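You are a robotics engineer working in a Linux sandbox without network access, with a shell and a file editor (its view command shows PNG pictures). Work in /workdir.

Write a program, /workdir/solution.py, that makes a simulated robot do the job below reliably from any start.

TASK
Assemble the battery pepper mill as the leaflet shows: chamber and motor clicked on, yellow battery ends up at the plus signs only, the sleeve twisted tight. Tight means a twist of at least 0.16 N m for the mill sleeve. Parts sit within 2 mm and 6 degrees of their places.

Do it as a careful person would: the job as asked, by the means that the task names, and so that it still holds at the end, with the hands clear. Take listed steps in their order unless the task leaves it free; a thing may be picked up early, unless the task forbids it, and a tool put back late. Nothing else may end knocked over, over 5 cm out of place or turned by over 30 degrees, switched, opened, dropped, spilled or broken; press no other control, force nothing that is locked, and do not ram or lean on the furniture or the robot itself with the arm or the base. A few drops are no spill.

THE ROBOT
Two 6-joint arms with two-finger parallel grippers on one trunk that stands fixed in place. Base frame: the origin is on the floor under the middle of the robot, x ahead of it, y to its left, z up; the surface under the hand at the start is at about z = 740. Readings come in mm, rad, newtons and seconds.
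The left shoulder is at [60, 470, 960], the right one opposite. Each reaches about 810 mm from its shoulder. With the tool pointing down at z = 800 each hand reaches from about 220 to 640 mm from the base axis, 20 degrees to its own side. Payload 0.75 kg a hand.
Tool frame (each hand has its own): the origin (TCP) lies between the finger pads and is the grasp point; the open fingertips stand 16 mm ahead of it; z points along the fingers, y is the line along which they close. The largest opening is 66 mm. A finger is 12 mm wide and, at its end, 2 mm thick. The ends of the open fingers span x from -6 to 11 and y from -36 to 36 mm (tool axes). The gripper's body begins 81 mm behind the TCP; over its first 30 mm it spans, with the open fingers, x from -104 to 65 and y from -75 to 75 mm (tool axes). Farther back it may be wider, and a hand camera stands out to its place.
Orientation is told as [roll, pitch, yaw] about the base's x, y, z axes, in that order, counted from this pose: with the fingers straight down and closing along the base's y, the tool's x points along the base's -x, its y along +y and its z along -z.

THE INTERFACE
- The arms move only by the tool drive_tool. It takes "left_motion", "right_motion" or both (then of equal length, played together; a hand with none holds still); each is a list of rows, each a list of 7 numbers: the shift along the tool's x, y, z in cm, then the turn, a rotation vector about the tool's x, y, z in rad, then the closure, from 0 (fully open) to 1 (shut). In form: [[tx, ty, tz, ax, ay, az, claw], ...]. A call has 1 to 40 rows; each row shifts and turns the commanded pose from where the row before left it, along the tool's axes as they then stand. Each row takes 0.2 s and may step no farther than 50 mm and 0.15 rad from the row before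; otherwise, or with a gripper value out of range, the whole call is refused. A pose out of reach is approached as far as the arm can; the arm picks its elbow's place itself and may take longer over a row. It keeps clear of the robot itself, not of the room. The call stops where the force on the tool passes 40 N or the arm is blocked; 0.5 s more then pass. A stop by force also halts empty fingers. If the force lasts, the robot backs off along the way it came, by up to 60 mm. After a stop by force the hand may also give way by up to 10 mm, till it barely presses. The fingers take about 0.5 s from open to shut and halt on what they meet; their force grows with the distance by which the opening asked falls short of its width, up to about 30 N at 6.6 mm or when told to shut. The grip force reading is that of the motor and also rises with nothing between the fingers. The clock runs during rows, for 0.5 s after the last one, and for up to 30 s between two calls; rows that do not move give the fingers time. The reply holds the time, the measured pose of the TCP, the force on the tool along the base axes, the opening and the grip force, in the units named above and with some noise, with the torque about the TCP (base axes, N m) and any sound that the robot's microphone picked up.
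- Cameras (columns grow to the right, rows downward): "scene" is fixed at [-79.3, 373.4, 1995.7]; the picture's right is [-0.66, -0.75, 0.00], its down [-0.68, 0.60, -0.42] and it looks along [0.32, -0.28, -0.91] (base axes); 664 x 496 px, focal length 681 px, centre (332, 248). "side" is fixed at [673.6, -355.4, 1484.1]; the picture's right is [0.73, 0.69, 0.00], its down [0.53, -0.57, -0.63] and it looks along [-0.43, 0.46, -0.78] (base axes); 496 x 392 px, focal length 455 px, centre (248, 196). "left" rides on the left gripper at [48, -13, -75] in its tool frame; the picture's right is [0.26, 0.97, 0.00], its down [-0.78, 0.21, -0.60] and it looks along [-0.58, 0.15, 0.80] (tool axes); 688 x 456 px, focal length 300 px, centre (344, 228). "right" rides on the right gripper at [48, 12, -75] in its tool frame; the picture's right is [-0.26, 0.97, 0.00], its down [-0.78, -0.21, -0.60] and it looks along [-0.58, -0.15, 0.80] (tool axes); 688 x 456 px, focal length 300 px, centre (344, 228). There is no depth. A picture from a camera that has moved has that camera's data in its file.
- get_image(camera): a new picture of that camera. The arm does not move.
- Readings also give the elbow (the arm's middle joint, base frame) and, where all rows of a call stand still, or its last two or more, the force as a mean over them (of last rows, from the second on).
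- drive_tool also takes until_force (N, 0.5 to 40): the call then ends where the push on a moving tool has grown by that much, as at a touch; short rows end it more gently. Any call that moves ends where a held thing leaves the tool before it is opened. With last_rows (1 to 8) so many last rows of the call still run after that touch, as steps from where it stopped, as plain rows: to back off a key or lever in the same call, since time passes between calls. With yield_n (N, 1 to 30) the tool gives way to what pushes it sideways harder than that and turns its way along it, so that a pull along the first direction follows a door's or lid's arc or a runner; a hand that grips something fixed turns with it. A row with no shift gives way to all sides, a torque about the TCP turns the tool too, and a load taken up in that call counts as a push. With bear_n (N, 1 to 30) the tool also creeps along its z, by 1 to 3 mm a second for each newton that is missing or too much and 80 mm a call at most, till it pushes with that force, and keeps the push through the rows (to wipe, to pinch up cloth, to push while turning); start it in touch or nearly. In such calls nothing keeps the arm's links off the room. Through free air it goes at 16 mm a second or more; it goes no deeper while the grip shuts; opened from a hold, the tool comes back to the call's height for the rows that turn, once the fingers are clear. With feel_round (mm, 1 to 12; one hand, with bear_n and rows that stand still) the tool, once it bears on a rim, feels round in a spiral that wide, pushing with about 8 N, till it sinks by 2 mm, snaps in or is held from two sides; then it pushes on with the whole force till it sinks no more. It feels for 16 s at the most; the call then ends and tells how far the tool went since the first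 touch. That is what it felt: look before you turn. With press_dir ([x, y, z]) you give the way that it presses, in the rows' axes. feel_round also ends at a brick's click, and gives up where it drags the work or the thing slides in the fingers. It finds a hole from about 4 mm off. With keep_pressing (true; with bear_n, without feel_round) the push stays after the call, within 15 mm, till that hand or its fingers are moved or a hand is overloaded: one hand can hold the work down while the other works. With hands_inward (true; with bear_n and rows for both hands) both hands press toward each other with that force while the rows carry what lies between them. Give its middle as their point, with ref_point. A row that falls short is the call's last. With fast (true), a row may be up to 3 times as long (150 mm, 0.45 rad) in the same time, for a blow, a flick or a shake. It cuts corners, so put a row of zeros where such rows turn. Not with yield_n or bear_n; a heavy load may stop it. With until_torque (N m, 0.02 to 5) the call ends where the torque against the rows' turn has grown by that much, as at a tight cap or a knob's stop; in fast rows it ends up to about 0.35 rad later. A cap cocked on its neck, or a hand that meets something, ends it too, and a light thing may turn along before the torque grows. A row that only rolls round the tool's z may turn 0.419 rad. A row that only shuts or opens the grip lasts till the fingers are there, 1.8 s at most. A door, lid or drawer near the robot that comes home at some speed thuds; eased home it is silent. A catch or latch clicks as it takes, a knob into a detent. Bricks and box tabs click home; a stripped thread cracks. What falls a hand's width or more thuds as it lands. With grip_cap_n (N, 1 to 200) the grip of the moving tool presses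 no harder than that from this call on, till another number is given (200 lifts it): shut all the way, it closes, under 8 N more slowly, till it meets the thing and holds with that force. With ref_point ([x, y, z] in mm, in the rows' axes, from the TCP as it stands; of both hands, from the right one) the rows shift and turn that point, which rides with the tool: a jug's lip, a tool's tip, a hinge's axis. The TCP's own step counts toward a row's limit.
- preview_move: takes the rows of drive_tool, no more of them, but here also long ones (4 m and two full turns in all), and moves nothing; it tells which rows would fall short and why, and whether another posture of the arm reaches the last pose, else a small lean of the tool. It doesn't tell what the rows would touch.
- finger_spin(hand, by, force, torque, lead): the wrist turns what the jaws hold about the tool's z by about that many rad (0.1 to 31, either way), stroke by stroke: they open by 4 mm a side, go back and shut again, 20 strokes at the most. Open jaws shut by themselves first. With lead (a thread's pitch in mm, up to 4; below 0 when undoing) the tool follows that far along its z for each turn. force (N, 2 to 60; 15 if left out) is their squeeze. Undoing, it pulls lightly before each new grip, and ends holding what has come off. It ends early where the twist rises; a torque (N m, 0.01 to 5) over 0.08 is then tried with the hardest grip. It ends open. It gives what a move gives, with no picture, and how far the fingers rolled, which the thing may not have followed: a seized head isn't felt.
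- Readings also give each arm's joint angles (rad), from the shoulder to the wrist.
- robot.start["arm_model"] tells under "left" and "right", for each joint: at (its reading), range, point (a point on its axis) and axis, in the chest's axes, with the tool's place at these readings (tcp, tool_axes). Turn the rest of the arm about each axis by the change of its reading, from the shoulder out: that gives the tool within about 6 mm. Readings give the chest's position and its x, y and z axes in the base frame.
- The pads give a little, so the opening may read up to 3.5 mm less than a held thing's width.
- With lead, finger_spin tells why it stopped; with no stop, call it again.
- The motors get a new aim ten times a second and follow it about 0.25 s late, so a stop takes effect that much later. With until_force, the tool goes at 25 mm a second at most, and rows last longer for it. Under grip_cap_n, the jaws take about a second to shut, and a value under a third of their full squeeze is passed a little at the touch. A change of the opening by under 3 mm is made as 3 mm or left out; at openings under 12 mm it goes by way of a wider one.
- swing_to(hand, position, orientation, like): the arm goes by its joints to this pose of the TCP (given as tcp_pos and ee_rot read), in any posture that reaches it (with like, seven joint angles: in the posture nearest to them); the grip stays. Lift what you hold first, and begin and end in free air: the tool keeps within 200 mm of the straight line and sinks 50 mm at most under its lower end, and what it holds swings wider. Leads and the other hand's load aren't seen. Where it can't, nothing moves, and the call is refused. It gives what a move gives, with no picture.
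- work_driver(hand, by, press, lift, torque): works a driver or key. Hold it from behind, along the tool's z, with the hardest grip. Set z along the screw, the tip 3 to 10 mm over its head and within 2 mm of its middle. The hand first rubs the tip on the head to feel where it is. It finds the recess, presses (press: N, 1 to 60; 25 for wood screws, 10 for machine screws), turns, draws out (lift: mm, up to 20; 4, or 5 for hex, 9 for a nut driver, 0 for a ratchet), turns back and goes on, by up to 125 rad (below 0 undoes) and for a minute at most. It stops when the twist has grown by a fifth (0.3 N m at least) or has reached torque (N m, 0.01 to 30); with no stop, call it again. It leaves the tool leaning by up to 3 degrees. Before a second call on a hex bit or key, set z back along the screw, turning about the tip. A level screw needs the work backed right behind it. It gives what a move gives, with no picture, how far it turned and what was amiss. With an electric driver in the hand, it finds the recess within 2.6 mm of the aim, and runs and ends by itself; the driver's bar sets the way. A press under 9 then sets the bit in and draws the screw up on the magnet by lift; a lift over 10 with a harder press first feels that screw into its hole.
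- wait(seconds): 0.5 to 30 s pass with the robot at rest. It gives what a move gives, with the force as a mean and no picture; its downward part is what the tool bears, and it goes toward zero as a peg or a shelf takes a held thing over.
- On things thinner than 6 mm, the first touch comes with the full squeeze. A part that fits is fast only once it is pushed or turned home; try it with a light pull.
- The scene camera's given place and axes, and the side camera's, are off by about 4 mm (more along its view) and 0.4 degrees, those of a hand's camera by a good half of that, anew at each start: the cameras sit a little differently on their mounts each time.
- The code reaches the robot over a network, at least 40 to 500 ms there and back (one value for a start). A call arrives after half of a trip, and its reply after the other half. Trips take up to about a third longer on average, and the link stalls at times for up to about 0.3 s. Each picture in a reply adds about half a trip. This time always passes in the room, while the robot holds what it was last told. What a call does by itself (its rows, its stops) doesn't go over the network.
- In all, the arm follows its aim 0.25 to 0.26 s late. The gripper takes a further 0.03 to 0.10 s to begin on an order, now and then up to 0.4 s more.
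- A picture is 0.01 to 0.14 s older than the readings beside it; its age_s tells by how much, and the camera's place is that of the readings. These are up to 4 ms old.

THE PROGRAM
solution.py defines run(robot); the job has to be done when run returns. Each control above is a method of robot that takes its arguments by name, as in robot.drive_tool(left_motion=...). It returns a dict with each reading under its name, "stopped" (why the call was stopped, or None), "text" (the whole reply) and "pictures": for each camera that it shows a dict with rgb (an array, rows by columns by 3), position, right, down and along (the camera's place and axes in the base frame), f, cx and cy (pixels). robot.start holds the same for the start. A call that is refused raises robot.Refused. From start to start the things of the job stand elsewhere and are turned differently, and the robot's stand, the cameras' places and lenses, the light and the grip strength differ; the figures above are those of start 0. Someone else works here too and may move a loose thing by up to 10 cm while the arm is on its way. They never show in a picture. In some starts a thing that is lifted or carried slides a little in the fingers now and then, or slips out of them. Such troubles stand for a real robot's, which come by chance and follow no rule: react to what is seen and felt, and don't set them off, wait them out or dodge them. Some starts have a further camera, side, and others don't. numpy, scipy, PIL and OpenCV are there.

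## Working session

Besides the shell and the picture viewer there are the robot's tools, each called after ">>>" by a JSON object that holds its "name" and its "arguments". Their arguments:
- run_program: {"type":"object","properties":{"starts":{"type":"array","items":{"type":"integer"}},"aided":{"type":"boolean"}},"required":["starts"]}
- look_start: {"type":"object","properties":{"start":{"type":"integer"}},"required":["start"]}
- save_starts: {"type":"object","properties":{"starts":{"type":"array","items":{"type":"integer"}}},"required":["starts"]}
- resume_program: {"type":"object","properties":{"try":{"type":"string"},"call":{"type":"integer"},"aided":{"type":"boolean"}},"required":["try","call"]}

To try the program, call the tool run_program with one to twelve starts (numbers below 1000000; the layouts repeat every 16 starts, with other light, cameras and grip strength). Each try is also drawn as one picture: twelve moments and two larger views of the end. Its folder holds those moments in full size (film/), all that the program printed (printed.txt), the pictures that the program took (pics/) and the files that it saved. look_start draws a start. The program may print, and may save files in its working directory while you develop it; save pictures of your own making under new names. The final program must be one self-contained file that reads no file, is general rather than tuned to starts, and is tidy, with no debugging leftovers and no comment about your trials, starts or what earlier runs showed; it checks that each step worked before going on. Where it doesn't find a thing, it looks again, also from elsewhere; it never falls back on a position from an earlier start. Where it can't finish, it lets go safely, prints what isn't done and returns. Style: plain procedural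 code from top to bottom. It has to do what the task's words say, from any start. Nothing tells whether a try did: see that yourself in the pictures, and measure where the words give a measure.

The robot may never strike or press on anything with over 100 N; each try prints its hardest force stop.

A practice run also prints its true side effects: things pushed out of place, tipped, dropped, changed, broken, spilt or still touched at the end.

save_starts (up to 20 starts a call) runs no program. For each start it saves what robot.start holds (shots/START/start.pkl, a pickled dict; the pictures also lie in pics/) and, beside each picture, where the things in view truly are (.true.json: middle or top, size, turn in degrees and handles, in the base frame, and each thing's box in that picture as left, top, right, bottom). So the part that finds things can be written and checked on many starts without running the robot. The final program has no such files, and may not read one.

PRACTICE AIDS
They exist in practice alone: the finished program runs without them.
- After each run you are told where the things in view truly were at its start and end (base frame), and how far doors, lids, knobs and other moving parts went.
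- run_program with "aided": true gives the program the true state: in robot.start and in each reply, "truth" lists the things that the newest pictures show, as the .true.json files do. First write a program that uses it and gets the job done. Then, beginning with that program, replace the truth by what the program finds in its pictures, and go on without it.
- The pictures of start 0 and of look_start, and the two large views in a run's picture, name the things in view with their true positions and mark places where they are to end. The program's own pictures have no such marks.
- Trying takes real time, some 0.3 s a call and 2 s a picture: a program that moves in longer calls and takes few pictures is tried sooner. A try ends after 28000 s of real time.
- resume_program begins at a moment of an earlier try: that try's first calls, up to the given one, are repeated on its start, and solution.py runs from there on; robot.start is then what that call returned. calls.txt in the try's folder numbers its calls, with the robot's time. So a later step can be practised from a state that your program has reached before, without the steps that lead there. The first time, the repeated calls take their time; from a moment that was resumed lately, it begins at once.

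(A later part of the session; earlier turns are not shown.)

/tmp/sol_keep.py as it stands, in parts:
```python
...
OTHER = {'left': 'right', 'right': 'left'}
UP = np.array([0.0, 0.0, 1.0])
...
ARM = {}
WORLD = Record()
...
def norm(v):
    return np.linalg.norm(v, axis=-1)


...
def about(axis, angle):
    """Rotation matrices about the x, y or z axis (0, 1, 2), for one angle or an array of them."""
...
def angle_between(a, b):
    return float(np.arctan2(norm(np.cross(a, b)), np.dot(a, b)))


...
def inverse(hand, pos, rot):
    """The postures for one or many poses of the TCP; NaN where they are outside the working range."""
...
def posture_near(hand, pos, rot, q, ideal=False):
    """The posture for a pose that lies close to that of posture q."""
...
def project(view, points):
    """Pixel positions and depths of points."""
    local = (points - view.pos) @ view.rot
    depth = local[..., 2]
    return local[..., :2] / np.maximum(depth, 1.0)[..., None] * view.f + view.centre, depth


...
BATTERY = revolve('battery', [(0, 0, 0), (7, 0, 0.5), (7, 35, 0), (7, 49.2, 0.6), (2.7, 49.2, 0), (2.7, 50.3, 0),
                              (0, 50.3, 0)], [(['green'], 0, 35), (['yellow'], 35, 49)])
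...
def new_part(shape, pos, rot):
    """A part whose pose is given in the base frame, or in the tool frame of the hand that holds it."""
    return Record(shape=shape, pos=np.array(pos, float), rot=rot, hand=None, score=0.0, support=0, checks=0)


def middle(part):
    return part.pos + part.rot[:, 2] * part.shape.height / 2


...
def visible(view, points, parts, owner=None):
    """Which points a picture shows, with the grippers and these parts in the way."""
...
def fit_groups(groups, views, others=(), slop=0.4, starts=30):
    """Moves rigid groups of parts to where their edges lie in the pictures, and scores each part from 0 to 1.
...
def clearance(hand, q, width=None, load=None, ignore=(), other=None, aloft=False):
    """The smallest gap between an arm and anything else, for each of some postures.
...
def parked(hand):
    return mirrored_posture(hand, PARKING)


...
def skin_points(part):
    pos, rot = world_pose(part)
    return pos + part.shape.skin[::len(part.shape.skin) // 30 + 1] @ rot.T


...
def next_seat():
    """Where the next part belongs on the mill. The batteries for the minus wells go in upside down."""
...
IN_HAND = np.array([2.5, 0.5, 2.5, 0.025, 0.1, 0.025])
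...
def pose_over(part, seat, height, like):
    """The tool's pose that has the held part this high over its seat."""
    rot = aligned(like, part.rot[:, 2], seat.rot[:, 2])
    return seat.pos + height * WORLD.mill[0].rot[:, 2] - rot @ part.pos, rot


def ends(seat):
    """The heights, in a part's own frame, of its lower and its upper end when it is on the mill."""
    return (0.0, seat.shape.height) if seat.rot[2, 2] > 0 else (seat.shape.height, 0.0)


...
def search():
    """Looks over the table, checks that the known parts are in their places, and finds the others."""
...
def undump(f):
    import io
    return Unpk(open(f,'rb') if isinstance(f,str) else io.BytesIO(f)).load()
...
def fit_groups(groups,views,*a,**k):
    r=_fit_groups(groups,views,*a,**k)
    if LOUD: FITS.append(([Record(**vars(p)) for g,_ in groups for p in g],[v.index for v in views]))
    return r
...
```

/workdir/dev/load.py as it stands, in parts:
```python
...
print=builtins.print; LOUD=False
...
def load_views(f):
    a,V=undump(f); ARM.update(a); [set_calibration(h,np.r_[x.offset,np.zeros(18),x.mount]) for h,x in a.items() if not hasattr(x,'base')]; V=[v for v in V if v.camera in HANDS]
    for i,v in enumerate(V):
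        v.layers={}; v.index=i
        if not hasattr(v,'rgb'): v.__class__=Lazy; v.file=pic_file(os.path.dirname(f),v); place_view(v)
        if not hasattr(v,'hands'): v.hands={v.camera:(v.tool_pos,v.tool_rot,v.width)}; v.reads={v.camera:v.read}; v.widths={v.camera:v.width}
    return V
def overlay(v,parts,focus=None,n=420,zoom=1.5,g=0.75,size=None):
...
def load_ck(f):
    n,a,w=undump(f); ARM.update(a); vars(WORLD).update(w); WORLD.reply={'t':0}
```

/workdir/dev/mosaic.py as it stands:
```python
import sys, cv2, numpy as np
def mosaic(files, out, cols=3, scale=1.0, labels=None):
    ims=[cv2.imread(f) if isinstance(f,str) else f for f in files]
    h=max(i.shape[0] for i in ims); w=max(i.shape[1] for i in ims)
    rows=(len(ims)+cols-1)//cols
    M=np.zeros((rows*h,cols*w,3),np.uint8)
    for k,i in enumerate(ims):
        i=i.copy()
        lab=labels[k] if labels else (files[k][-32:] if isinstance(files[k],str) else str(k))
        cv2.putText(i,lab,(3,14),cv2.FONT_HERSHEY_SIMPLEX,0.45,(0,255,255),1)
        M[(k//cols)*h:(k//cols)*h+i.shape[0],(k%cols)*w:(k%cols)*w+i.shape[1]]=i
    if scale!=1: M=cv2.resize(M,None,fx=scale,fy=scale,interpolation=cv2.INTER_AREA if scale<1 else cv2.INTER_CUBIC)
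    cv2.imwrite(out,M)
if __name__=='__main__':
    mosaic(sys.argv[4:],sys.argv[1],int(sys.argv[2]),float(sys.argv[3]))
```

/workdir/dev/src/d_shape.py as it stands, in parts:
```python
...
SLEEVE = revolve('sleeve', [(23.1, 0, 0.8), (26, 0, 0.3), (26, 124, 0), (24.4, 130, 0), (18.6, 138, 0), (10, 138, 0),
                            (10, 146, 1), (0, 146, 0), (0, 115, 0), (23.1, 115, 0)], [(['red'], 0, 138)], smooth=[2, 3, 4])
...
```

View /workdir/dev/m1.png

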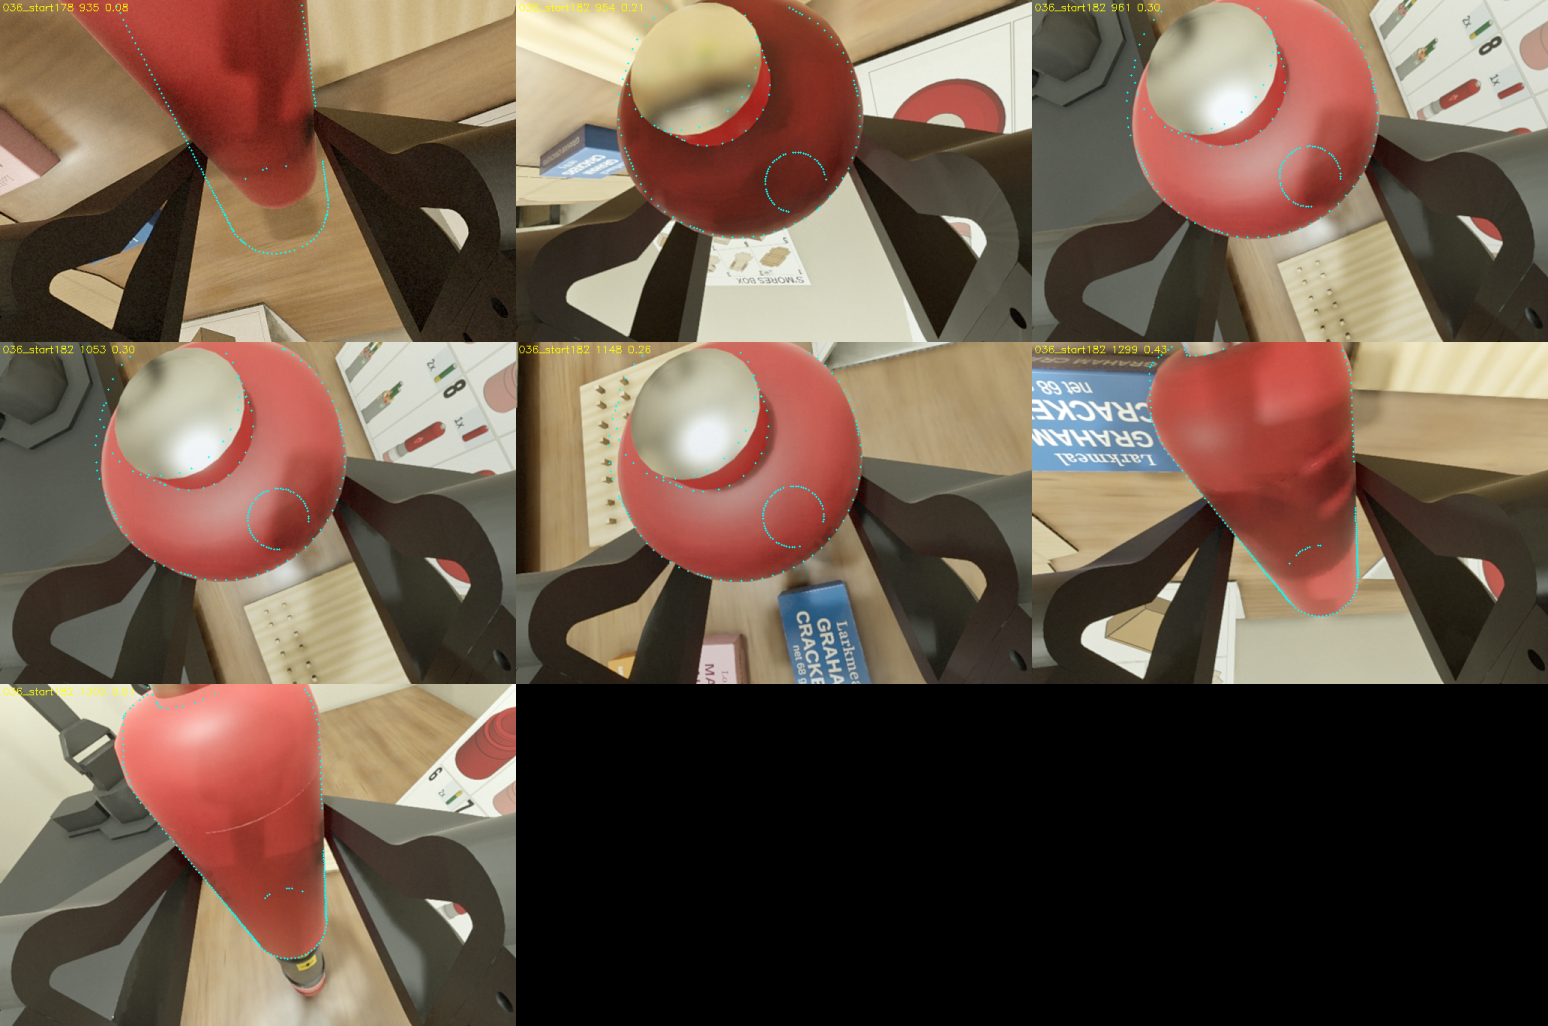

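```bash
cd /workdir && cat > /tmp/a5.py <<'E'
exec(open('dev/load.py').read())
run='runs/036_start178'
V=load_views(run+'/views.pkl')
load_ck(run+'/ck_23.pkl')
s=ARM['right'].held
v=[v for v in V if v.n==935][0]
res=[]
pinch=4*UP
for sl in range(-40,41,10):
  for dz in (0,8,16):
    for sw in range(-45,46,15):
        rot=about(1,np.radians(sw))
        t=new_part(SLEEVE,pinch+dz*UP+rot@(s.pos+sl*s.rot[:,2]-pinch),rot@s.rot); t.hand='right'
        for share,st in ((1,100),(.8,30)): fit_groups([([t],share*IN_HAND*[1.5,1,1.5,1,1,1])],[v],[],starts=st)
        res.append((t.score*t.support**.5,sl,dz,sw,t))
res.sort(key=lambda r:-r[0])
for r in res[:8]:
    t=r[4]; along=(pinch-t.pos)@t.rot[:,2]
    print(np.round(r[:4],2),round(t.score,2),t.support,t.pos.round(1),t.rot[:,2].round(2),'pinch height',along.round(1),(t.pos+along*t.rot[:,2]).round(1))
mosaic([overlay(v,[r[4]],n=456,zoom=.9) for r in res[:2]],'dev/m1.png',2)
E
python3 /tmp/a5.py; sed -n 1,151p dev/src/d_shape.py
```

```text
[ 7.77 10.   16.   15.  ] 0.59 172 [ 69.4  -1.6 -11.1] [-0.89  0.02  0.45] pinch height 68.7 [ 8.2 -0.2 20.1]
[ 7.77 10.   16.   30.  ] 0.59 172 [ 69.3  -1.6 -11.1] [-0.89  0.02  0.45] pinch height 68.6 [ 8.2 -0.2 20.1]
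[ 7.66 20.    8.   30.  ] 0.58 177 [ 67.6  -1.5 -11. ] [-0.89  0.02  0.46] pinch height 66.9 [ 8.3 -0.2 19.9]
[ 7.64  0.   16.   15.  ] 0.58 171 [ 76.1  -2.  -14. ] [-0.9   0.03  0.45] pinch height 76.2 [ 7.9 -0.  19.9]
[ 7.53  0.   16.   30.  ] 0.58 170 [ 76.6  -2.  -14.2] [-0.9   0.03  0.44] pinch height 76.8 [ 7.9 -0.  19.9]
[ 7.39 10.    8.   30.  ] 0.56 172 [ 69.6  -1.7 -11.8] [-0.89  0.02  0.46] pinch height 69.2 [ 8.2 -0.2 19.8]
[  7.26 -10.    16.    30.  ] 0.55 171 [ 79.7  -2.3 -15.4] [-0.9   0.03  0.44] pinch height 80.2 [ 7.7  0.1 19.8]
[  7.17 -10.    16.    15.  ] 0.55 171 [ 80.1  -2.3 -15.7] [-0.9   0.03  0.44] pinch height 80.6 [ 7.7  0.1 19.8]
# ---------------------------------------------------------------- shapes of the parts

GRAIN, BORDER = 0.25, 40.0


def ring_points(radius, height, azimuth):
    radius, height, azimuth = np.broadcast_arrays(radius, height, azimuth)
    return np.stack([radius * np.cos(azimuth), radius * np.sin(azimuth), height], axis=-1)


def revolve(name, outline, zones, marks=None, smooth=()):
    """A round part. Its outline runs counterclockwise as (radius, height, chamfer) corners.

    Zones tell its colours from one height to another; marks are further edges on its surface.
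    The smooth corners show only in its silhouette.
    """
    outline = np.array(outline, float)
    corners, chamfers = outline[:, :2], outline[:, 2]
    ways = unit(np.roll(corners, -1, axis=0) - corners)
    radius, height = corners.max(axis=0)
    half = round((radius + BORDER) / GRAIN)
    solid = np.zeros((round((height + 2 * BORDER) / GRAIN), 2 * half), np.uint8)
    for side in (1, -1):
        cv2.fillPoly(solid, [np.rint((corners * [side, 1] + [0, BORDER]) / GRAIN + [half, 0]).astype(np.int32)], 1)
    field = GRAIN * (ndimage.distance_transform_edt(1 - solid) - ndimage.distance_transform_edt(solid))
    heights = steps(0.5, height - 0.5, 12)
    radii = [GRAIN * np.flatnonzero(solid[round((h + BORDER) / GRAIN), half:])[-1] for h in heights]
    skin = [ring_points(r, h, steps(0, 2 * np.pi, 12 / (r + 6))[1:]) for r, h in zip(radii, heights)]
    return Record(name=name, corners=corners, chamfers=chamfers, ways=ways, normals=ways[:, ::-1] * [1, -1],
                  radius=radius, height=height, field=field[:, half:].astype(np.float32),
                  skin=np.concatenate(skin), zones=zones, marks=marks, smooth=np.isin(range(len(outline)), smooth))


def shape_distance(shape, points):
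    """Signed distance of points (in the part's frame) from its surface."""
    rows, columns = shape.field.shape
    radius, height = np.hypot(points[..., 0], points[..., 1]), points[..., 2]
    row = np.clip((height + BORDER) / GRAIN + 0.5, 0, rows - 1).astype(int)
    column = np.clip(radius / GRAIN + 0.5, 0, columns - 1).astype(int)
    return np.maximum(shape.field[row, column],
                      np.maximum(radius - shape.radius, np.abs(height - shape.height / 2) - shape.height / 2))


# The motor's x axis points at a plus label. The plus labels are yellow, the minus labels green.
WELL_AZIMUTHS, PLUS_WELLS, MINUS_WELLS = np.radians([0, 180, 90, 270]), (0, 1), (2, 3)
WELLS = ring_points(12.7, 105.0, WELL_AZIMUTHS)
LABEL_FROM, LABEL_TO, LABEL_SPAN = 80.0, 104.0, 0.39


def motor_marks():
    """Points, directions and normals along the rims of the wells and the borders of the labels."""
    around, across = np.arange(20) * np.pi / 10, np.linspace(-0.7, 0.7, 5) * LABEL_SPAN
    heights, marks = np.linspace(LABEL_FROM + 3, LABEL_TO - 3, 6), []
    for well, azimuth in zip(WELLS, WELL_AZIMUTHS):
        marks.append((well + ring_points(8.4, 0.0, around), ring_points(1.0, 0.0, around + np.pi / 2), UP))
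        marks.append((ring_points(22.9, LABEL_FROM, azimuth + across),
                      ring_points(1.0, 0.0, azimuth + across + np.pi / 2), heading(azimuth)))
        for border in (azimuth - LABEL_SPAN, azimuth + LABEL_SPAN):
            marks.append((ring_points(22.9, heights, border), UP, heading(border)))
    return np.concatenate([np.broadcast_arrays(*mark) for mark in marks], axis=1)


FOOT = revolve('foot', [(0, 0, 0), (26, 0, 0.6), (26, 33, 0.3), (21.8, 33, 0), (21.8, 41, 1), (13.3, 41, 1.2),
                        (13.3, 25, 0), (0, 25, 0)], [(['red'], 0, 41)])
RING = revolve('burr ring', [(8.3, 0, 0.5), (13, 0, 0.8), (13, 16, 0.8), (8.3, 16, 1.2)], [(['steel'], 0, 16)])
SHAFT = revolve('burr shaft', [(0, 0, 0), (8, 0, 0.6), (8, 6.5, 0), (3.9, 18, 0), (2.8, 18, 0), (2.8, 27, 0),
                               (5.6, 29, 0), (5.6, 42, 0), (2.8, 42, 0), (2.8, 55.5, 0), (1.4, 58, 0), (0, 58, 0)],
                [(['steel'], 0, 18), (['steel'], 22, 58)], smooth=[9])
CHAMBER = revolve('chamber', [(22, 0, 0), (25.3, 0, 0), (26, 37, 0), (26, 45, 0.6), (22, 45, 1.2), (22, 37, 0)],
                  [(['steel'], 0, 45)])
MOTOR = revolve('motor', [(0, 3, 0), (3.3, 3, 0), (5.8, 0, 0), (21.7, 0, 1), (21.7, 7, 0), (26, 7, 0.5), (26, 11, 0.5),
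                          (22.8, 11, 0), (22.8, 105, 0.8), (0, 105, 0)],
                [(['dark'], 0, 75), (['dark', 'green', 'yellow'], 75, 105)], motor_marks())
BATTERY = revolve('battery', [(0, 0, 0), (7, 0, 0.5), (7, 35, 0), (7, 49.2, 0.6), (2.7, 49.2, 0), (2.7, 50.3, 0),
                              (0, 50.3, 0)], [(['green'], 0, 35), (['yellow'], 35, 49)])
SLEEVE = revolve('sleeve', [(23.1, 0, 0.8), (26, 0, 0.3), (26, 124, 0), (24.4, 130, 0), (18.6, 138, 0), (10, 138, 0),
                            (10, 146, 1), (0, 146, 0), (0, 115, 0), (23.1, 115, 0)], [(['red'], 0, 138)], smooth=[2, 3, 4])


# ---------------------------------------------------------------- shape of a gripper

def hull(corners):
    corners = np.array(corners, float)
    return Record(corners=corners, planes=np.unique(ConvexHull(corners).equations.round(5), axis=0))


def convex(sections, spacing):
    """A convex solid through rectangles (z, x from, x to, y from, y to), with points all over its skin."""
    sections = np.array(sorted(sections), float)
    solid, skin = hull([(x, y, s[0]) for s in sections for x in s[1:3] for y in s[3:5]]), []
    for z in steps(sections[0, 0], sections[-1, 0], spacing):
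        x0, x1, y0, y1 = (np.interp(z, sections[:, 0], sections[:, i]) for i in range(1, 5))
        skin += [(x, y, z) for x in steps(x0, x1, spacing) for y in steps(y0, y1, spacing)
                 if x in (x0, x1) or y in (y0, y1) or z in sections[[0, -1], 0]]
    solid.skin = np.array(skin)
    return solid


def solid_distance(solid, points):
    """Signed distance from a convex solid; near its edges it comes out a little short."""
    return (points @ solid.planes[:, :3].T + solid.planes[:, 3]).max(axis=-1)


# The finger on the tool's +y side when shut, its pad, and the rest of the gripper.
FINGERTIP, PAD_MIDDLE = 16.0, 1.4
FINGER = [convex([(16.5, 0, 8, 0, 2), (0, -4, 11.5, 1.5, 9), (-20, -13, 16, 3, 18), (-42, -20, 21, 5, 25)], 8),
          convex([(-38, -19, 22, 5, 24), (-44, -23, 26, 5, 27), (-57, -24, 26, 5, 31), (-72, -22, 21, 5, 36)], 17)]
FINGER_END = [convex([(FINGERTIP, -6, 8, 0, 2), (0, -6, 10, 0, 2)], 4),
              convex([(0, -4.5, 11.5, 1.5, 9), (-20, -13.5, 16, 3, 18)], 4)]
BODY = [convex([(-70, -24, 24, -76, 76), (-102, -36, 30, -76, 76)], 18),
        convex([(-68, 38, 60, -24, 24), (-92, 25, 65, -24, 24)], 17),
        convex([(-92, -104, -85, -24, 24), (-112, -106, -20, -24, 24), (-140, -85, -20, -24, 24)], 25),
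        convex([(-100, -40, 26, -24, 24), (-150, -38, 38, -38, 38), (-225, -38, 38, -38, 38)], 32)]


def crosses(solid, origin, ends, margin):
    """Which of the straight lines from the origin to the ends pass through a convex solid."""
    normals = solid.planes[:, :3]
    outside = normals @ origin + solid.planes[:, 3] - margin
    rate = (ends - origin) @ normals.T
    at = -outside / np.where(np.abs(rate) < 1e-9, 1e-9, rate)
    return np.where(rate < 0, at, 0).max(axis=-1) < np.where(rate >= 0, at, 1).min(axis=-1).clip(max=1)


def behind_grippers(view, points, margin=1.0):
    """Which points a gripper hides in a picture."""
    hidden = np.zeros(len(points), bool)
    for hand, (pos, rot, width) in view.hands.items():
        origin, ends = (view.pos - pos) @ rot, (points - pos) @ rot
        for side in (1, -1):
            flip, gap = np.array([1, side, 1]), np.array([0, width / 2, 0])
            for solid in FINGER:
                hidden |= crosses(solid, origin * flip - gap, ends * flip - gap, margin)
        if hand != view.camera:
            for solid in BODY:
                hidden |= crosses(solid, origin, ends, margin + 2)
    return hidden


def covered_pixels(view, solids=()):
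    """The pixels of a picture that show a gripper or one of these solids."""
    rows, columns = view.rgb.shape[:2]
    grid = np.stack(np.meshgrid(np.arange(4, columns, 8), np.arange(4, rows, 8)), axis=-1)
    ends = view.pos + 2000 * rays(view, grid).reshape(-1, 3)
    hidden = behind_grippers(view, ends, 1.5)
    for solid in solids:
        hidden |= crosses(solid, view.pos, ends, 3.0)
    return cv2.resize(hidden.reshape(grid.shape[:2]).astype(np.uint8), (columns, rows),
                      interpolation=cv2.INTER_NEAREST)
```

View /workdir/dev/m1.png

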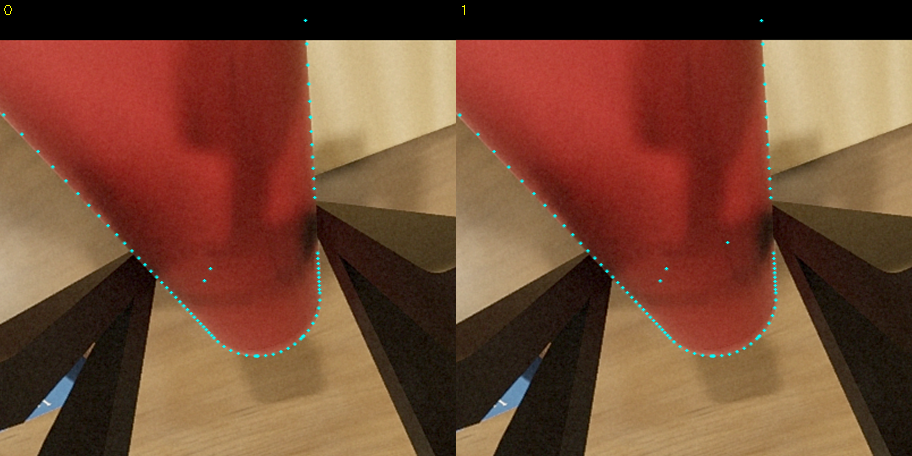

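```bash
cd /workdir && for s in 182 184; do echo == $s; grep -E "^DEV (plan battery|height|detour|lined)|^[0-9]+ s:|=== mill" runs/036_start$s/log.txt | sed -E 's/np\.(float|int)(32|64)//g' | awk '/plan battery/{s=1} s' | grep -v "=== mill" | head -52 | cut -c1-130; done
```

```text
== 182
DEV plan battery 0.41 right (90, 12.3) 784.8
DEV lined [True, True, True] [-0.1 -0.3 -0.4] 0.55 0.52
DEV height 29.2 entry 36 goal 30.0 [-4.1 -5.9  4.3]
DEV plan battery 0.49 right (90, 12.3) 934.3
DEV lined [True, True, True] [-0.1  0.3 -0.1] 0.51 0.48
DEV height 29.7 entry 36 goal 30.0 [-6.  -5.4  3.5]
DEV plan battery 0.26 right (90, 12.3) 1084.4
DEV lined [True, True, True] [0.3 0.3 0.3] 0.62 0.49
DEV height 35.2 entry 36 goal 33.0 [-2.5 -3.7  2.7]
1173 s: the battery stops 35 mm over its place
DEV plan battery 0.66 right (91, 12.3) 1180.2
DEV lined [True, True, True] [-0.1  0.5 -0.4] 0.63 0.47
DEV height 34.7 entry 36 goal 33.0 [2.1 2.1 3.8]
1236 s: the battery stops 35 mm over its place
DEV plan battery 0.66 right (91, 12.3) 1242.6
DEV lined [True, True, True] [0.1 0.2 0. ] 0.58 0.51
DEV height 34.8 entry 36 goal 33.0 [1.6 2.9 2.1]
1298 s: the battery stops 35 mm over its place
DEV plan battery 0.18 right (105, 12.3) 1371.5
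DEV detour 0.2643129452564834 right [ 485. -225.  747.] battery
DEV lined [True, True, True] [ 0.7 -0.3 -0. ] 0.63 0.44
DEV height 31.3 entry 36 goal 33.0 [-4.3 -4.9  3. ]
DEV plan battery 0.29 right (90, 12.3) 1537.4
DEV lined [True, True, True] [-0.1 -0.  -0.4] 0.61 0.42
DEV height 30.7 entry 36 goal 32.0 [-0.1 -1.7  3.7]
1705 s: the sleeve is not held as it should be
1730 s: the mill is not where it was taken to be
1888 s: the mill is not where it was taken to be
2044 s: the sleeve is not held as it should be
2087 s: the sleeve is not where it was taken to be
DEV lined [True, True, True] [ 0.2 -0.3 -0.9] 0.53 0.39
DEV height -0.2 entry 91 goal 0.0 [-0.3  0.1  3.4]
== 184
DEV plan battery 0.5 right (90, 12.3) 1017.7
DEV lined [True, True, True] [-0.3  0.4 -0.2] 0.54 0.53
DEV height 30.4 entry 36 goal 30.0 [-7.9 -8.8  4.2]
DEV plan battery 0.49 right (90, 12.3) 1152.3
DEV lined [True, True, True] [-0.  -0.1 -0.1] 0.52 0.48
DEV height 30.3 entry 36 goal 30.0 [-3.4 -4.2  4. ]
DEV plan battery 0.33 right (90, 12.3) 1282.1
DEV lined [True, True, True] [-0.4  0.9 -0.6] 0.65 0.45
DEV height 34.9 entry 36 goal 33.0 [1.7 3.  3.6]
1360 s: the battery stops 35 mm over its place
DEV plan battery 0.77 right (91, 12.3) 1365.8
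DEV lined [True, True, True] [-0.3 -0.8 -0.4] 0.61 0.45
DEV height 34.2 entry 36 goal 33.0 [-5.1 -5.5  4.2]
1421 s: the battery stops 34 mm over its place
DEV plan battery 0.75 right (92, 12.3) 1427.1
DEV lined [True, True, True] [ 0.2 -0.4 -0.2] 0.65 0.46
DEV height 34.5 entry 36 goal 33.0 [3.6 4.1 2.7]
1476 s: the battery stops 35 mm over its place
DEV plan battery 0.27 right (90, 12.3) 1546.0
DEV lined [True, True, True] [ 0.2 -0.4 -0.3] 0.61 0.46
DEV height 34.8 entry 36 goal 33.0 [-7.1 -9.7  4.9]
1625 s: the battery stops 35 mm over its place
DEV plan battery 0.66 right (92, 12.3) 1631.2
DEV lined [True, True, True] [-0.  -0.6 -0.3] 0.63 0.47
DEV height 28.1 entry 36 goal 33.0 [-1.  -0.7  2.3]
DEV plan battery 0.06 right (90, 13.8) 1724.4
DEV detour 0.0014865812674931657 left [470. 180. 747.] battery
DEV lined [True, True, True] [-0.1  0.2 -0.1] 0.64 0.42
DEV height 32.8 entry 36 goal 33.0 [-7.2 -7.   4.7]
DEV lined [True, True, True] [ 0.2 -0.2  0.1] 0.64 0.32
DEV height 0.2 entry 91 goal 0.0 [-4.7 -5.5  4.3]
2170 s: the sleeve does not feel tight yet
```

```bash
cd /workdir && grep -n -A14 "def note_cradle" dev/src/g_find.py; cat dev/g1.py; python3 - <<'E'
exec(open('dev/load.py').read())
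run='runs/036_start182'
V=load_views(run+'/views.pkl')
load_ck(run+'/ck_12.pkl')
B=[p for p in WORLD.parts if p.shape is BATTERY]
ims=[]
for v in V:
    for b in B:
        if not b.hand and norm(v.pos-middle(b))<150 and visible(v,skin_points(b),[]).mean()>.9 and len(ims)<6:
            im=overlay(v,[b],n=400,zoom=1.6)
            c,d=project(v,middle(b)); r=1.6*np.hypot(7,25.15)/max(d,50)*v.f
            for post in WORLD.posts:
                for x in (project(v,post.corners)[0]-c+r)*400/(2*r):
                    if np.abs(x).max()<3000: cv2.circle(im,(int(x[0]),int(x[1])),2,(0,0,255),-1)
            ims.append(im)
mosaic(ims,'dev/m1.png',3)
E
```

```text
83:def note_cradle(part):
84-    """A battery that lies on a board lies between four posts. They replace those noted there before."""
85-    centre, along = middle(part), part.rot[:, 2]
86-    if part.shape is BATTERY and abs(centre[2] - BOARD - 7) < 4:
87-        WORLD.posts = [post for post in WORLD.posts if norm(post.corners.mean(axis=0) - centre) > 29]
88-        WORLD.posts += [hull([centre + a * i * along + b * j * np.cross(UP, along) + c * UP
89-                              for a in (13, 18.5) for b in (7.5, 13) for c in (-9, 2)])
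90-                        for i in (1, -1) for j in (1, -1)]
91-
92-
93-def colour_volume(views, low, high, voxel):
94-    points = grid_points(low, high, voxel, TABLE + voxel * np.arange(0.5, 24 if voxel > 5 else 20))
95-    return Record(points=points, voxel=voxel,
96-                  colours=mean_colours(views, points, ['red', 'green', 'yellow', 'steel', 'dark']))
97-
exec(open('dev/load.py').read())
def setup(s):
    n,a,w=undump('dev/cal/%d.pkl'%s); ARM.update(a); vars(WORLD).update(w)
    parts,WORLD.floor,WORLD.stands=undump('dev/cal/f%d.pkl'%s)
    for i,p in enumerate(parts):
        if p.shape is RING and p.rot[2,2]<0: parts[i]=p=flipped(p)
    WORLD.parts=parts; WORLD.posts=[]; [note_cradle(p) for p in parts]
    WORLD.mill=[]; WORLD.decoys=[]; WORLD.in_doubt=False; WORLD.reply={'t':0}; WORLD.wells=[0,1,2,3]; WORLD.troubles=0; WORLD.detours=0; WORLD.rng=np.random.default_rng(0)
    for h in HANDS: ARM[h].read=parked(h); ARM[h].width=66
def nm(h,g): return '%s%d/%g'%(h[0],round(np.degrees(np.arccos(-g.rot[2,2]))),g.reach) if g else '--'
if __name__=='__main__':
  for s in map(int,sys.argv[1:]):
    setup(s); t=time.time(); foot=[p for p in WORLD.parts if p.shape is FOOT][0]
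    spots=floor_spots((285,20),(450,200),10.); w=mill_worth(spots); here=mill_worth(foot.pos[None])[0]
    out='L%d foot %s %.2f -> %s %.2f'%(s,foot.pos[:2].round(),here,spots[w.argmax()][:2],w.max())
    if here<min(0.5,0.7*w.max()):
        pl=new_part(FOOT,spots[w.argmax()],np.eye(3)); v,h,g=best_way(takes(foot,[foot]),table_options,pl,[foot]); out+=' move %.2f %s'%(v,nm(h,g)); foot.pos,foot.rot=pl.pos,pl.rot
    WORLD.mill=[foot]
    for k in ORDER[1:]:
        seat=next_seat()
        for n in range(3):
            (v,h,g),P=max(((best_way(takes(p,[p]),seat_options,seat,[p]),p) for p in loose_parts(k)),key=lambda x:x[0][0])
            out+='|%s %.2f %s'%(k.name[-3:],v,nm(h,g))
            if v>=0.2: break
            t0=time.time(); d=max(detours(P,seat_options,seat,2*v),key=lambda w:w[0]); out+=' DETOUR %.2f %s %s %s t%.0f'%(d[0],nm(d[1],d[2]),d[4].shape.name,middle(d[3]).round() if d[3] else '',time.time()-t0)
            if d[0]<=2*v: break
            d[4].pos,d[4].rot=d[3].pos,d[3].rot
        P.pos,P.rot=seat.pos,seat.rot; WORLD.mill.append(P)
    print(out,'t%.0f'%(time.time()-t),flush=True)
```

View /workdir/dev/m1.png

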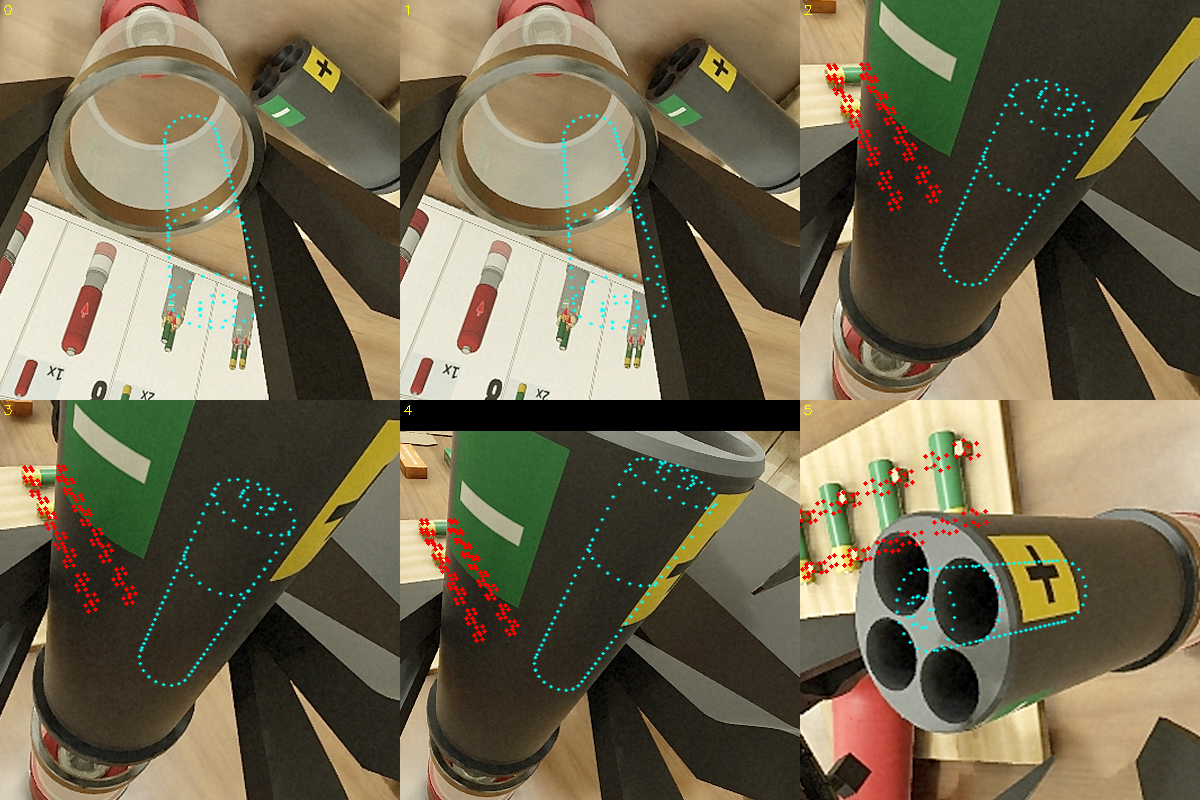

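```bash
cd /workdir && cat > /tmp/a6.py <<'E'
exec(open('dev/load.py').read())
import re
for run in sorted(glob.glob('runs/036_*')+glob.glob('runs/035_*')):
    log=open(run+'/log.txt').read()
    try: V=load_views(run+'/views.pkl'); F=undump(run+'/fits.pkl')
    except Exception as e: print(run,e); continue
    blocks=re.split(r'CHECKPOINT (\d+) call (\d+)',log)
    for k in range(3,len(blocks)-2,3):
        text,ck,call=blocks[k],int(blocks[k+1]),int(blocks[k+2])
        m=re.search(r'DEV height (\S+) entry 36 goal (\S+)',text)
        if not m: continue
        load_ck(run+'/ck_%d.pkl'%ck)
        if len(WORLD.mill)<7: continue
        fs=[(P,vs) for P,vs in F if len(P)>5 and P[0].hand and V[vs[-1]].n<=call]
        P,vs=fs[-1]; part=P[0]; hand=part.hand; v=V[vs[-1]]
        WORLD.mill=P[1:]; WORLD.parts=P[1:]
        seat=next_seat(); pos,rot,w=v.hands[hand]
        q=inverse(hand,pos,rot); gaps=[]
        for h in (36,35,34,33,32,31,30):
            qq=posture_near(hand,*pose_over(part,seat,h,rot),q); gaps.append(clearance(hand,qq,14,other=parked(OTHER[hand]))[0])
        tip=part.pos+ends(seat)[0]*part.rot[:,2]
        pinch=(np.array([1.4,0,part.reach])-tip)@rot.T
        out=seat.pos-WORLD.mill[0].pos
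        print(run[-3:],len(WORLD.mill),hand[0],'dip %3.0f'%np.degrees(np.arcsin(-rot[2,2])),'x up %2.0f'%rot[2,0],'grip h %.1f'%pinch[2],'az %4.0f'%np.degrees(angle_between(out*[1,1,0],-rot[:,2]*[1,1,0])),np.round(gaps,1),'got',m[1],'goal',m[2])
E
python3 /tmp/a6.py
```

```text
145 7 l dip  16 x up  1 grip h 24.1 az   22 [3.4 2.7 2.3 2.3 2.3 2.  1.8] got 33.0 goal 33.0
145 8 r dip  18 x up  1 grip h 26.0 az  110 [5.3 4.5 3.7 3.1 2.8 2.8 2. ] got 31.8 goal 33.0
147 7 r dip  15 x up  1 grip h 25.7 az   94 [5.2 4.4 3.8 3.2 3.1 2.7 1.8] got 32.3 goal 33.0
147 8 l dip  17 x up  1 grip h 23.1 az  144 [ 3.3  2.8  2.2  2.   1.  -0.1 -0.6] got 32.5 goal 33.0
153 7 r dip   0 x up  1 grip h 24.9 az  134 [2.5 1.6 1.  1.  1.  1.  1. ] got 32.4 goal 33.0
153 8 r dip   4 x up  1 grip h 26.1 az    3 [6.3 5.5 4.8 4.2 3.7 3.5 3.5] got 29.7 goal 30.0
154 7 l dip   3 x up  1 grip h 26.0 az   52 [5.9 4.9 4.  3.2 2.5 2.1 1.6] got 33.1 goal 33.0
154 8 l dip  16 x up -1 grip h 23.6 az    5 [4.2 3.6 3.2 3.1 3.1 3.1 2.8] got 33.1 goal 33.0
156 7 r dip   0 x up  1 grip h 25.4 az  137 [3.4 2.5 1.8 1.5 1.1 1.  1. ] got 32.6 goal 33.0
156 8 r dip   3 x up  1 grip h 24.6 az   43 [4.6 3.8 3.  2.5 2.3 2.3 2.2] got 32.4 goal 33.0
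159 7 l dip  15 x up -1 grip h 23.6 az   83 [ 2.5  1.5  0.5 -0.2 -1.  -1.8 -2.8] got 34.5 goal 33.0
159 7 r dip   2 x up  1 grip h 25.5 az  155 [ 1.5  0.5 -0.3 -0.3 -1.  -2.  -2.1] got 25.1 goal 33.0
162 7 r dip   2 x up  1 grip h 26.4 az   61 [5.9 5.  4.  3.1 2.3 1.7 1.5] got 31.7 goal 33.0
162 8 r dip   2 x up  1 grip h 25.8 az  109 [ 2.4  1.5  0.8  0.8 -0.5 -1.5 -2.5] got 36.2 goal 33.0
162 8 r dip   2 x up  1 grip h 25.7 az  100 [ 3.   2.5  1.5  0.5 -0.8 -1.6 -1.6] got 35.8 goal 33.0
162 8 r dip   2 x up  1 grip h 25.6 az   89 [ 3.5  2.5  1.6  0.7  0.5 -0.2 -1.2] got 34.9 goal 33.0
162 8 r dip   2 x up  1 grip h 25.6 az   90 [ 3.5  2.5  1.5  0.6  0.2  0.2 -1. ] got 35.4 goal 33.0
162 8 r dip   2 x up  1 grip h 25.6 az   95 [ 2.9  2.4  1.5  0.5 -0.8 -1.7 -1.7] got 36.1 goal 33.0
162 8 r dip   2 x up  1 grip h 25.6 az   84 [ 3.5  2.5  1.5  0.6  0.2 -0.2 -1.2] got 35.1 goal 33.0
162 8 r dip   3 x up  1 grip h 25.6 az   91 [ 3.5  2.5  1.6  0.7  0.5 -0.2 -1.2] got 35.4 goal 33.0
162 8 r dip   2 x up  1 grip h 25.6 az   94 [ 2.9  2.4  1.5  0.5 -0.8 -1.6 -1.6] got 35.8 goal 33.0
162 8 r dip   2 x up  1 grip h 25.5 az  131 [ 1.7  1.3  0.3 -0.7 -1.7 -2.6 -2.6] got 36.1 goal 33.0
176 7 l dip  15 x up  1 grip h 26.1 az   11 [5.3 4.4 3.6 2.9 2.4 2.3 2.3] got 32.8 goal 33.0
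176 8 r dip   2 x up  1 grip h 25.2 az   52 [5.1 4.2 3.4 2.7 2.1 2.  1.2] got 32.1 goal 33.0
178 7 r dip  16 x up  1 grip h 26.4 az   99 [5.7 4.9 4.1 3.4 2.9 2.8 2.2] got 31.7 goal 33.0
178 8 r dip  14 x up  1 grip h 27.3 az   89 [7.4 6.6 5.8 5.1 4.1 3.2 2.2] got 30.8 goal 31.0
181 7 r dip   3 x up  1 grip h 22.7 az  144 [ 1.2  0.2  0.1 -0.5 -0.8 -0.8 -0.8] got 32.6 goal 33.0
181 8 r dip   2 x up  1 grip h 26.8 az   39 [6.3 5.4 4.5 3.6 2.8 2.2 2. ] got 32.1 goal 33.0
182 7 r dip   1 x up  1 grip h 26.8 az  119 [ 3.1  2.1  1.2  0.8  0.5 -0.8 -1.8] got 35.2 goal 33.0
182 7 r dip   2 x up  1 grip h 26.7 az  123 [ 2.8  1.8  0.9  0.5  0.5 -0.8 -1.8] got 34.7 goal 33.0
182 7 r dip   2 x up  1 grip h 26.5 az  119 [ 2.8  1.8  0.9  0.6  0.2 -1.  -2. ] got 34.8 goal 33.0
182 7 r dip  16 x up  1 grip h 25.1 az  100 [4.5 3.7 3.1 2.6 2.6 2.  1. ] got 31.3 goal 33.0
182 8 r dip  -0 x up -1 grip h 26.7 az   17 [5.1 4.4 3.8 3.1 2.4 1.7 0.9] got 30.7 goal 32.0
183 7 r dip   2 x up  1 grip h 27.0 az  130 [3.9 3.2 2.7 1.9 1.1 0.8 0.7] got 33.4 goal 33.0
183 8 r dip   1 x up  1 grip h 26.0 az    2 [5.3 4.3 3.3 2.3 1.3 0.6 0.5] got 32.3 goal 33.0
184 7 r dip   3 x up -1 grip h 26.2 az  123 [ 1.5  0.5 -0.8 -1.2 -2.  -2.2 -2.2] got 34.9 goal 33.0
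184 7 r dip   2 x up -1 grip h 26.2 az  125 [ 1.8  0.8 -0.5 -1.  -1.6 -1.6 -1.6] got 34.2 goal 33.0
184 7 r dip   1 x up -1 grip h 26.1 az  122 [ 1.2  0.2 -0.9 -1.2 -1.9 -1.9 -1.9] got 34.5 goal 33.0
184 7 r dip   1 x up -1 grip h 26.0 az  123 [ 1.5  0.5 -0.8 -1.4 -2.  -2.  -2. ] got 34.8 goal 33.0
184 7 r dip   1 x up -1 grip h 26.0 az  123 [ 1.5  0.5 -0.8 -1.3 -1.8 -1.8 -1.8] got 28.1 goal 33.0
184 8 r dip   4 x up  1 grip h 26.6 az   72 [6.4 5.4 4.4 3.5 2.5 1.5 0.5] got 32.8 goal 33.0
186 7 l dip   1 x up  1 grip h 25.4 az    4 [5.2 4.2 3.4 2.7 2.1 2.  2. ] got 32.5 goal 33.0
186 8 r dip   0 x up  1 grip h 27.8 az   26 [7.3 6.3 5.3 4.4 3.4 2.5 1.6] got 31.1 goal 32.0
190 7 r dip   0 x up  1 grip h 25.3 az  125 [ 1.8  1.6  0.8 -0.3 -0.3 -0.3 -0.3] got 32.5 goal 33.0
190 8 r dip  16 x up  1 grip h 25.6 az  105 [4.8 4.  3.2 2.6 2.3 2.3 1.5] got 30.6 goal 33.0
191 7 l dip  15 x up  1 grip h 26.5 az   93 [6.2 5.4 4.6 4.  3.5 3.2 2.2] got 29.8 goal 31.0
191 8 l dip  16 x up  1 grip h 25.5 az   91 [5.7 5.  4.4 3.5 2.6 1.8 1.2] got 33.2 goal 33.0
```

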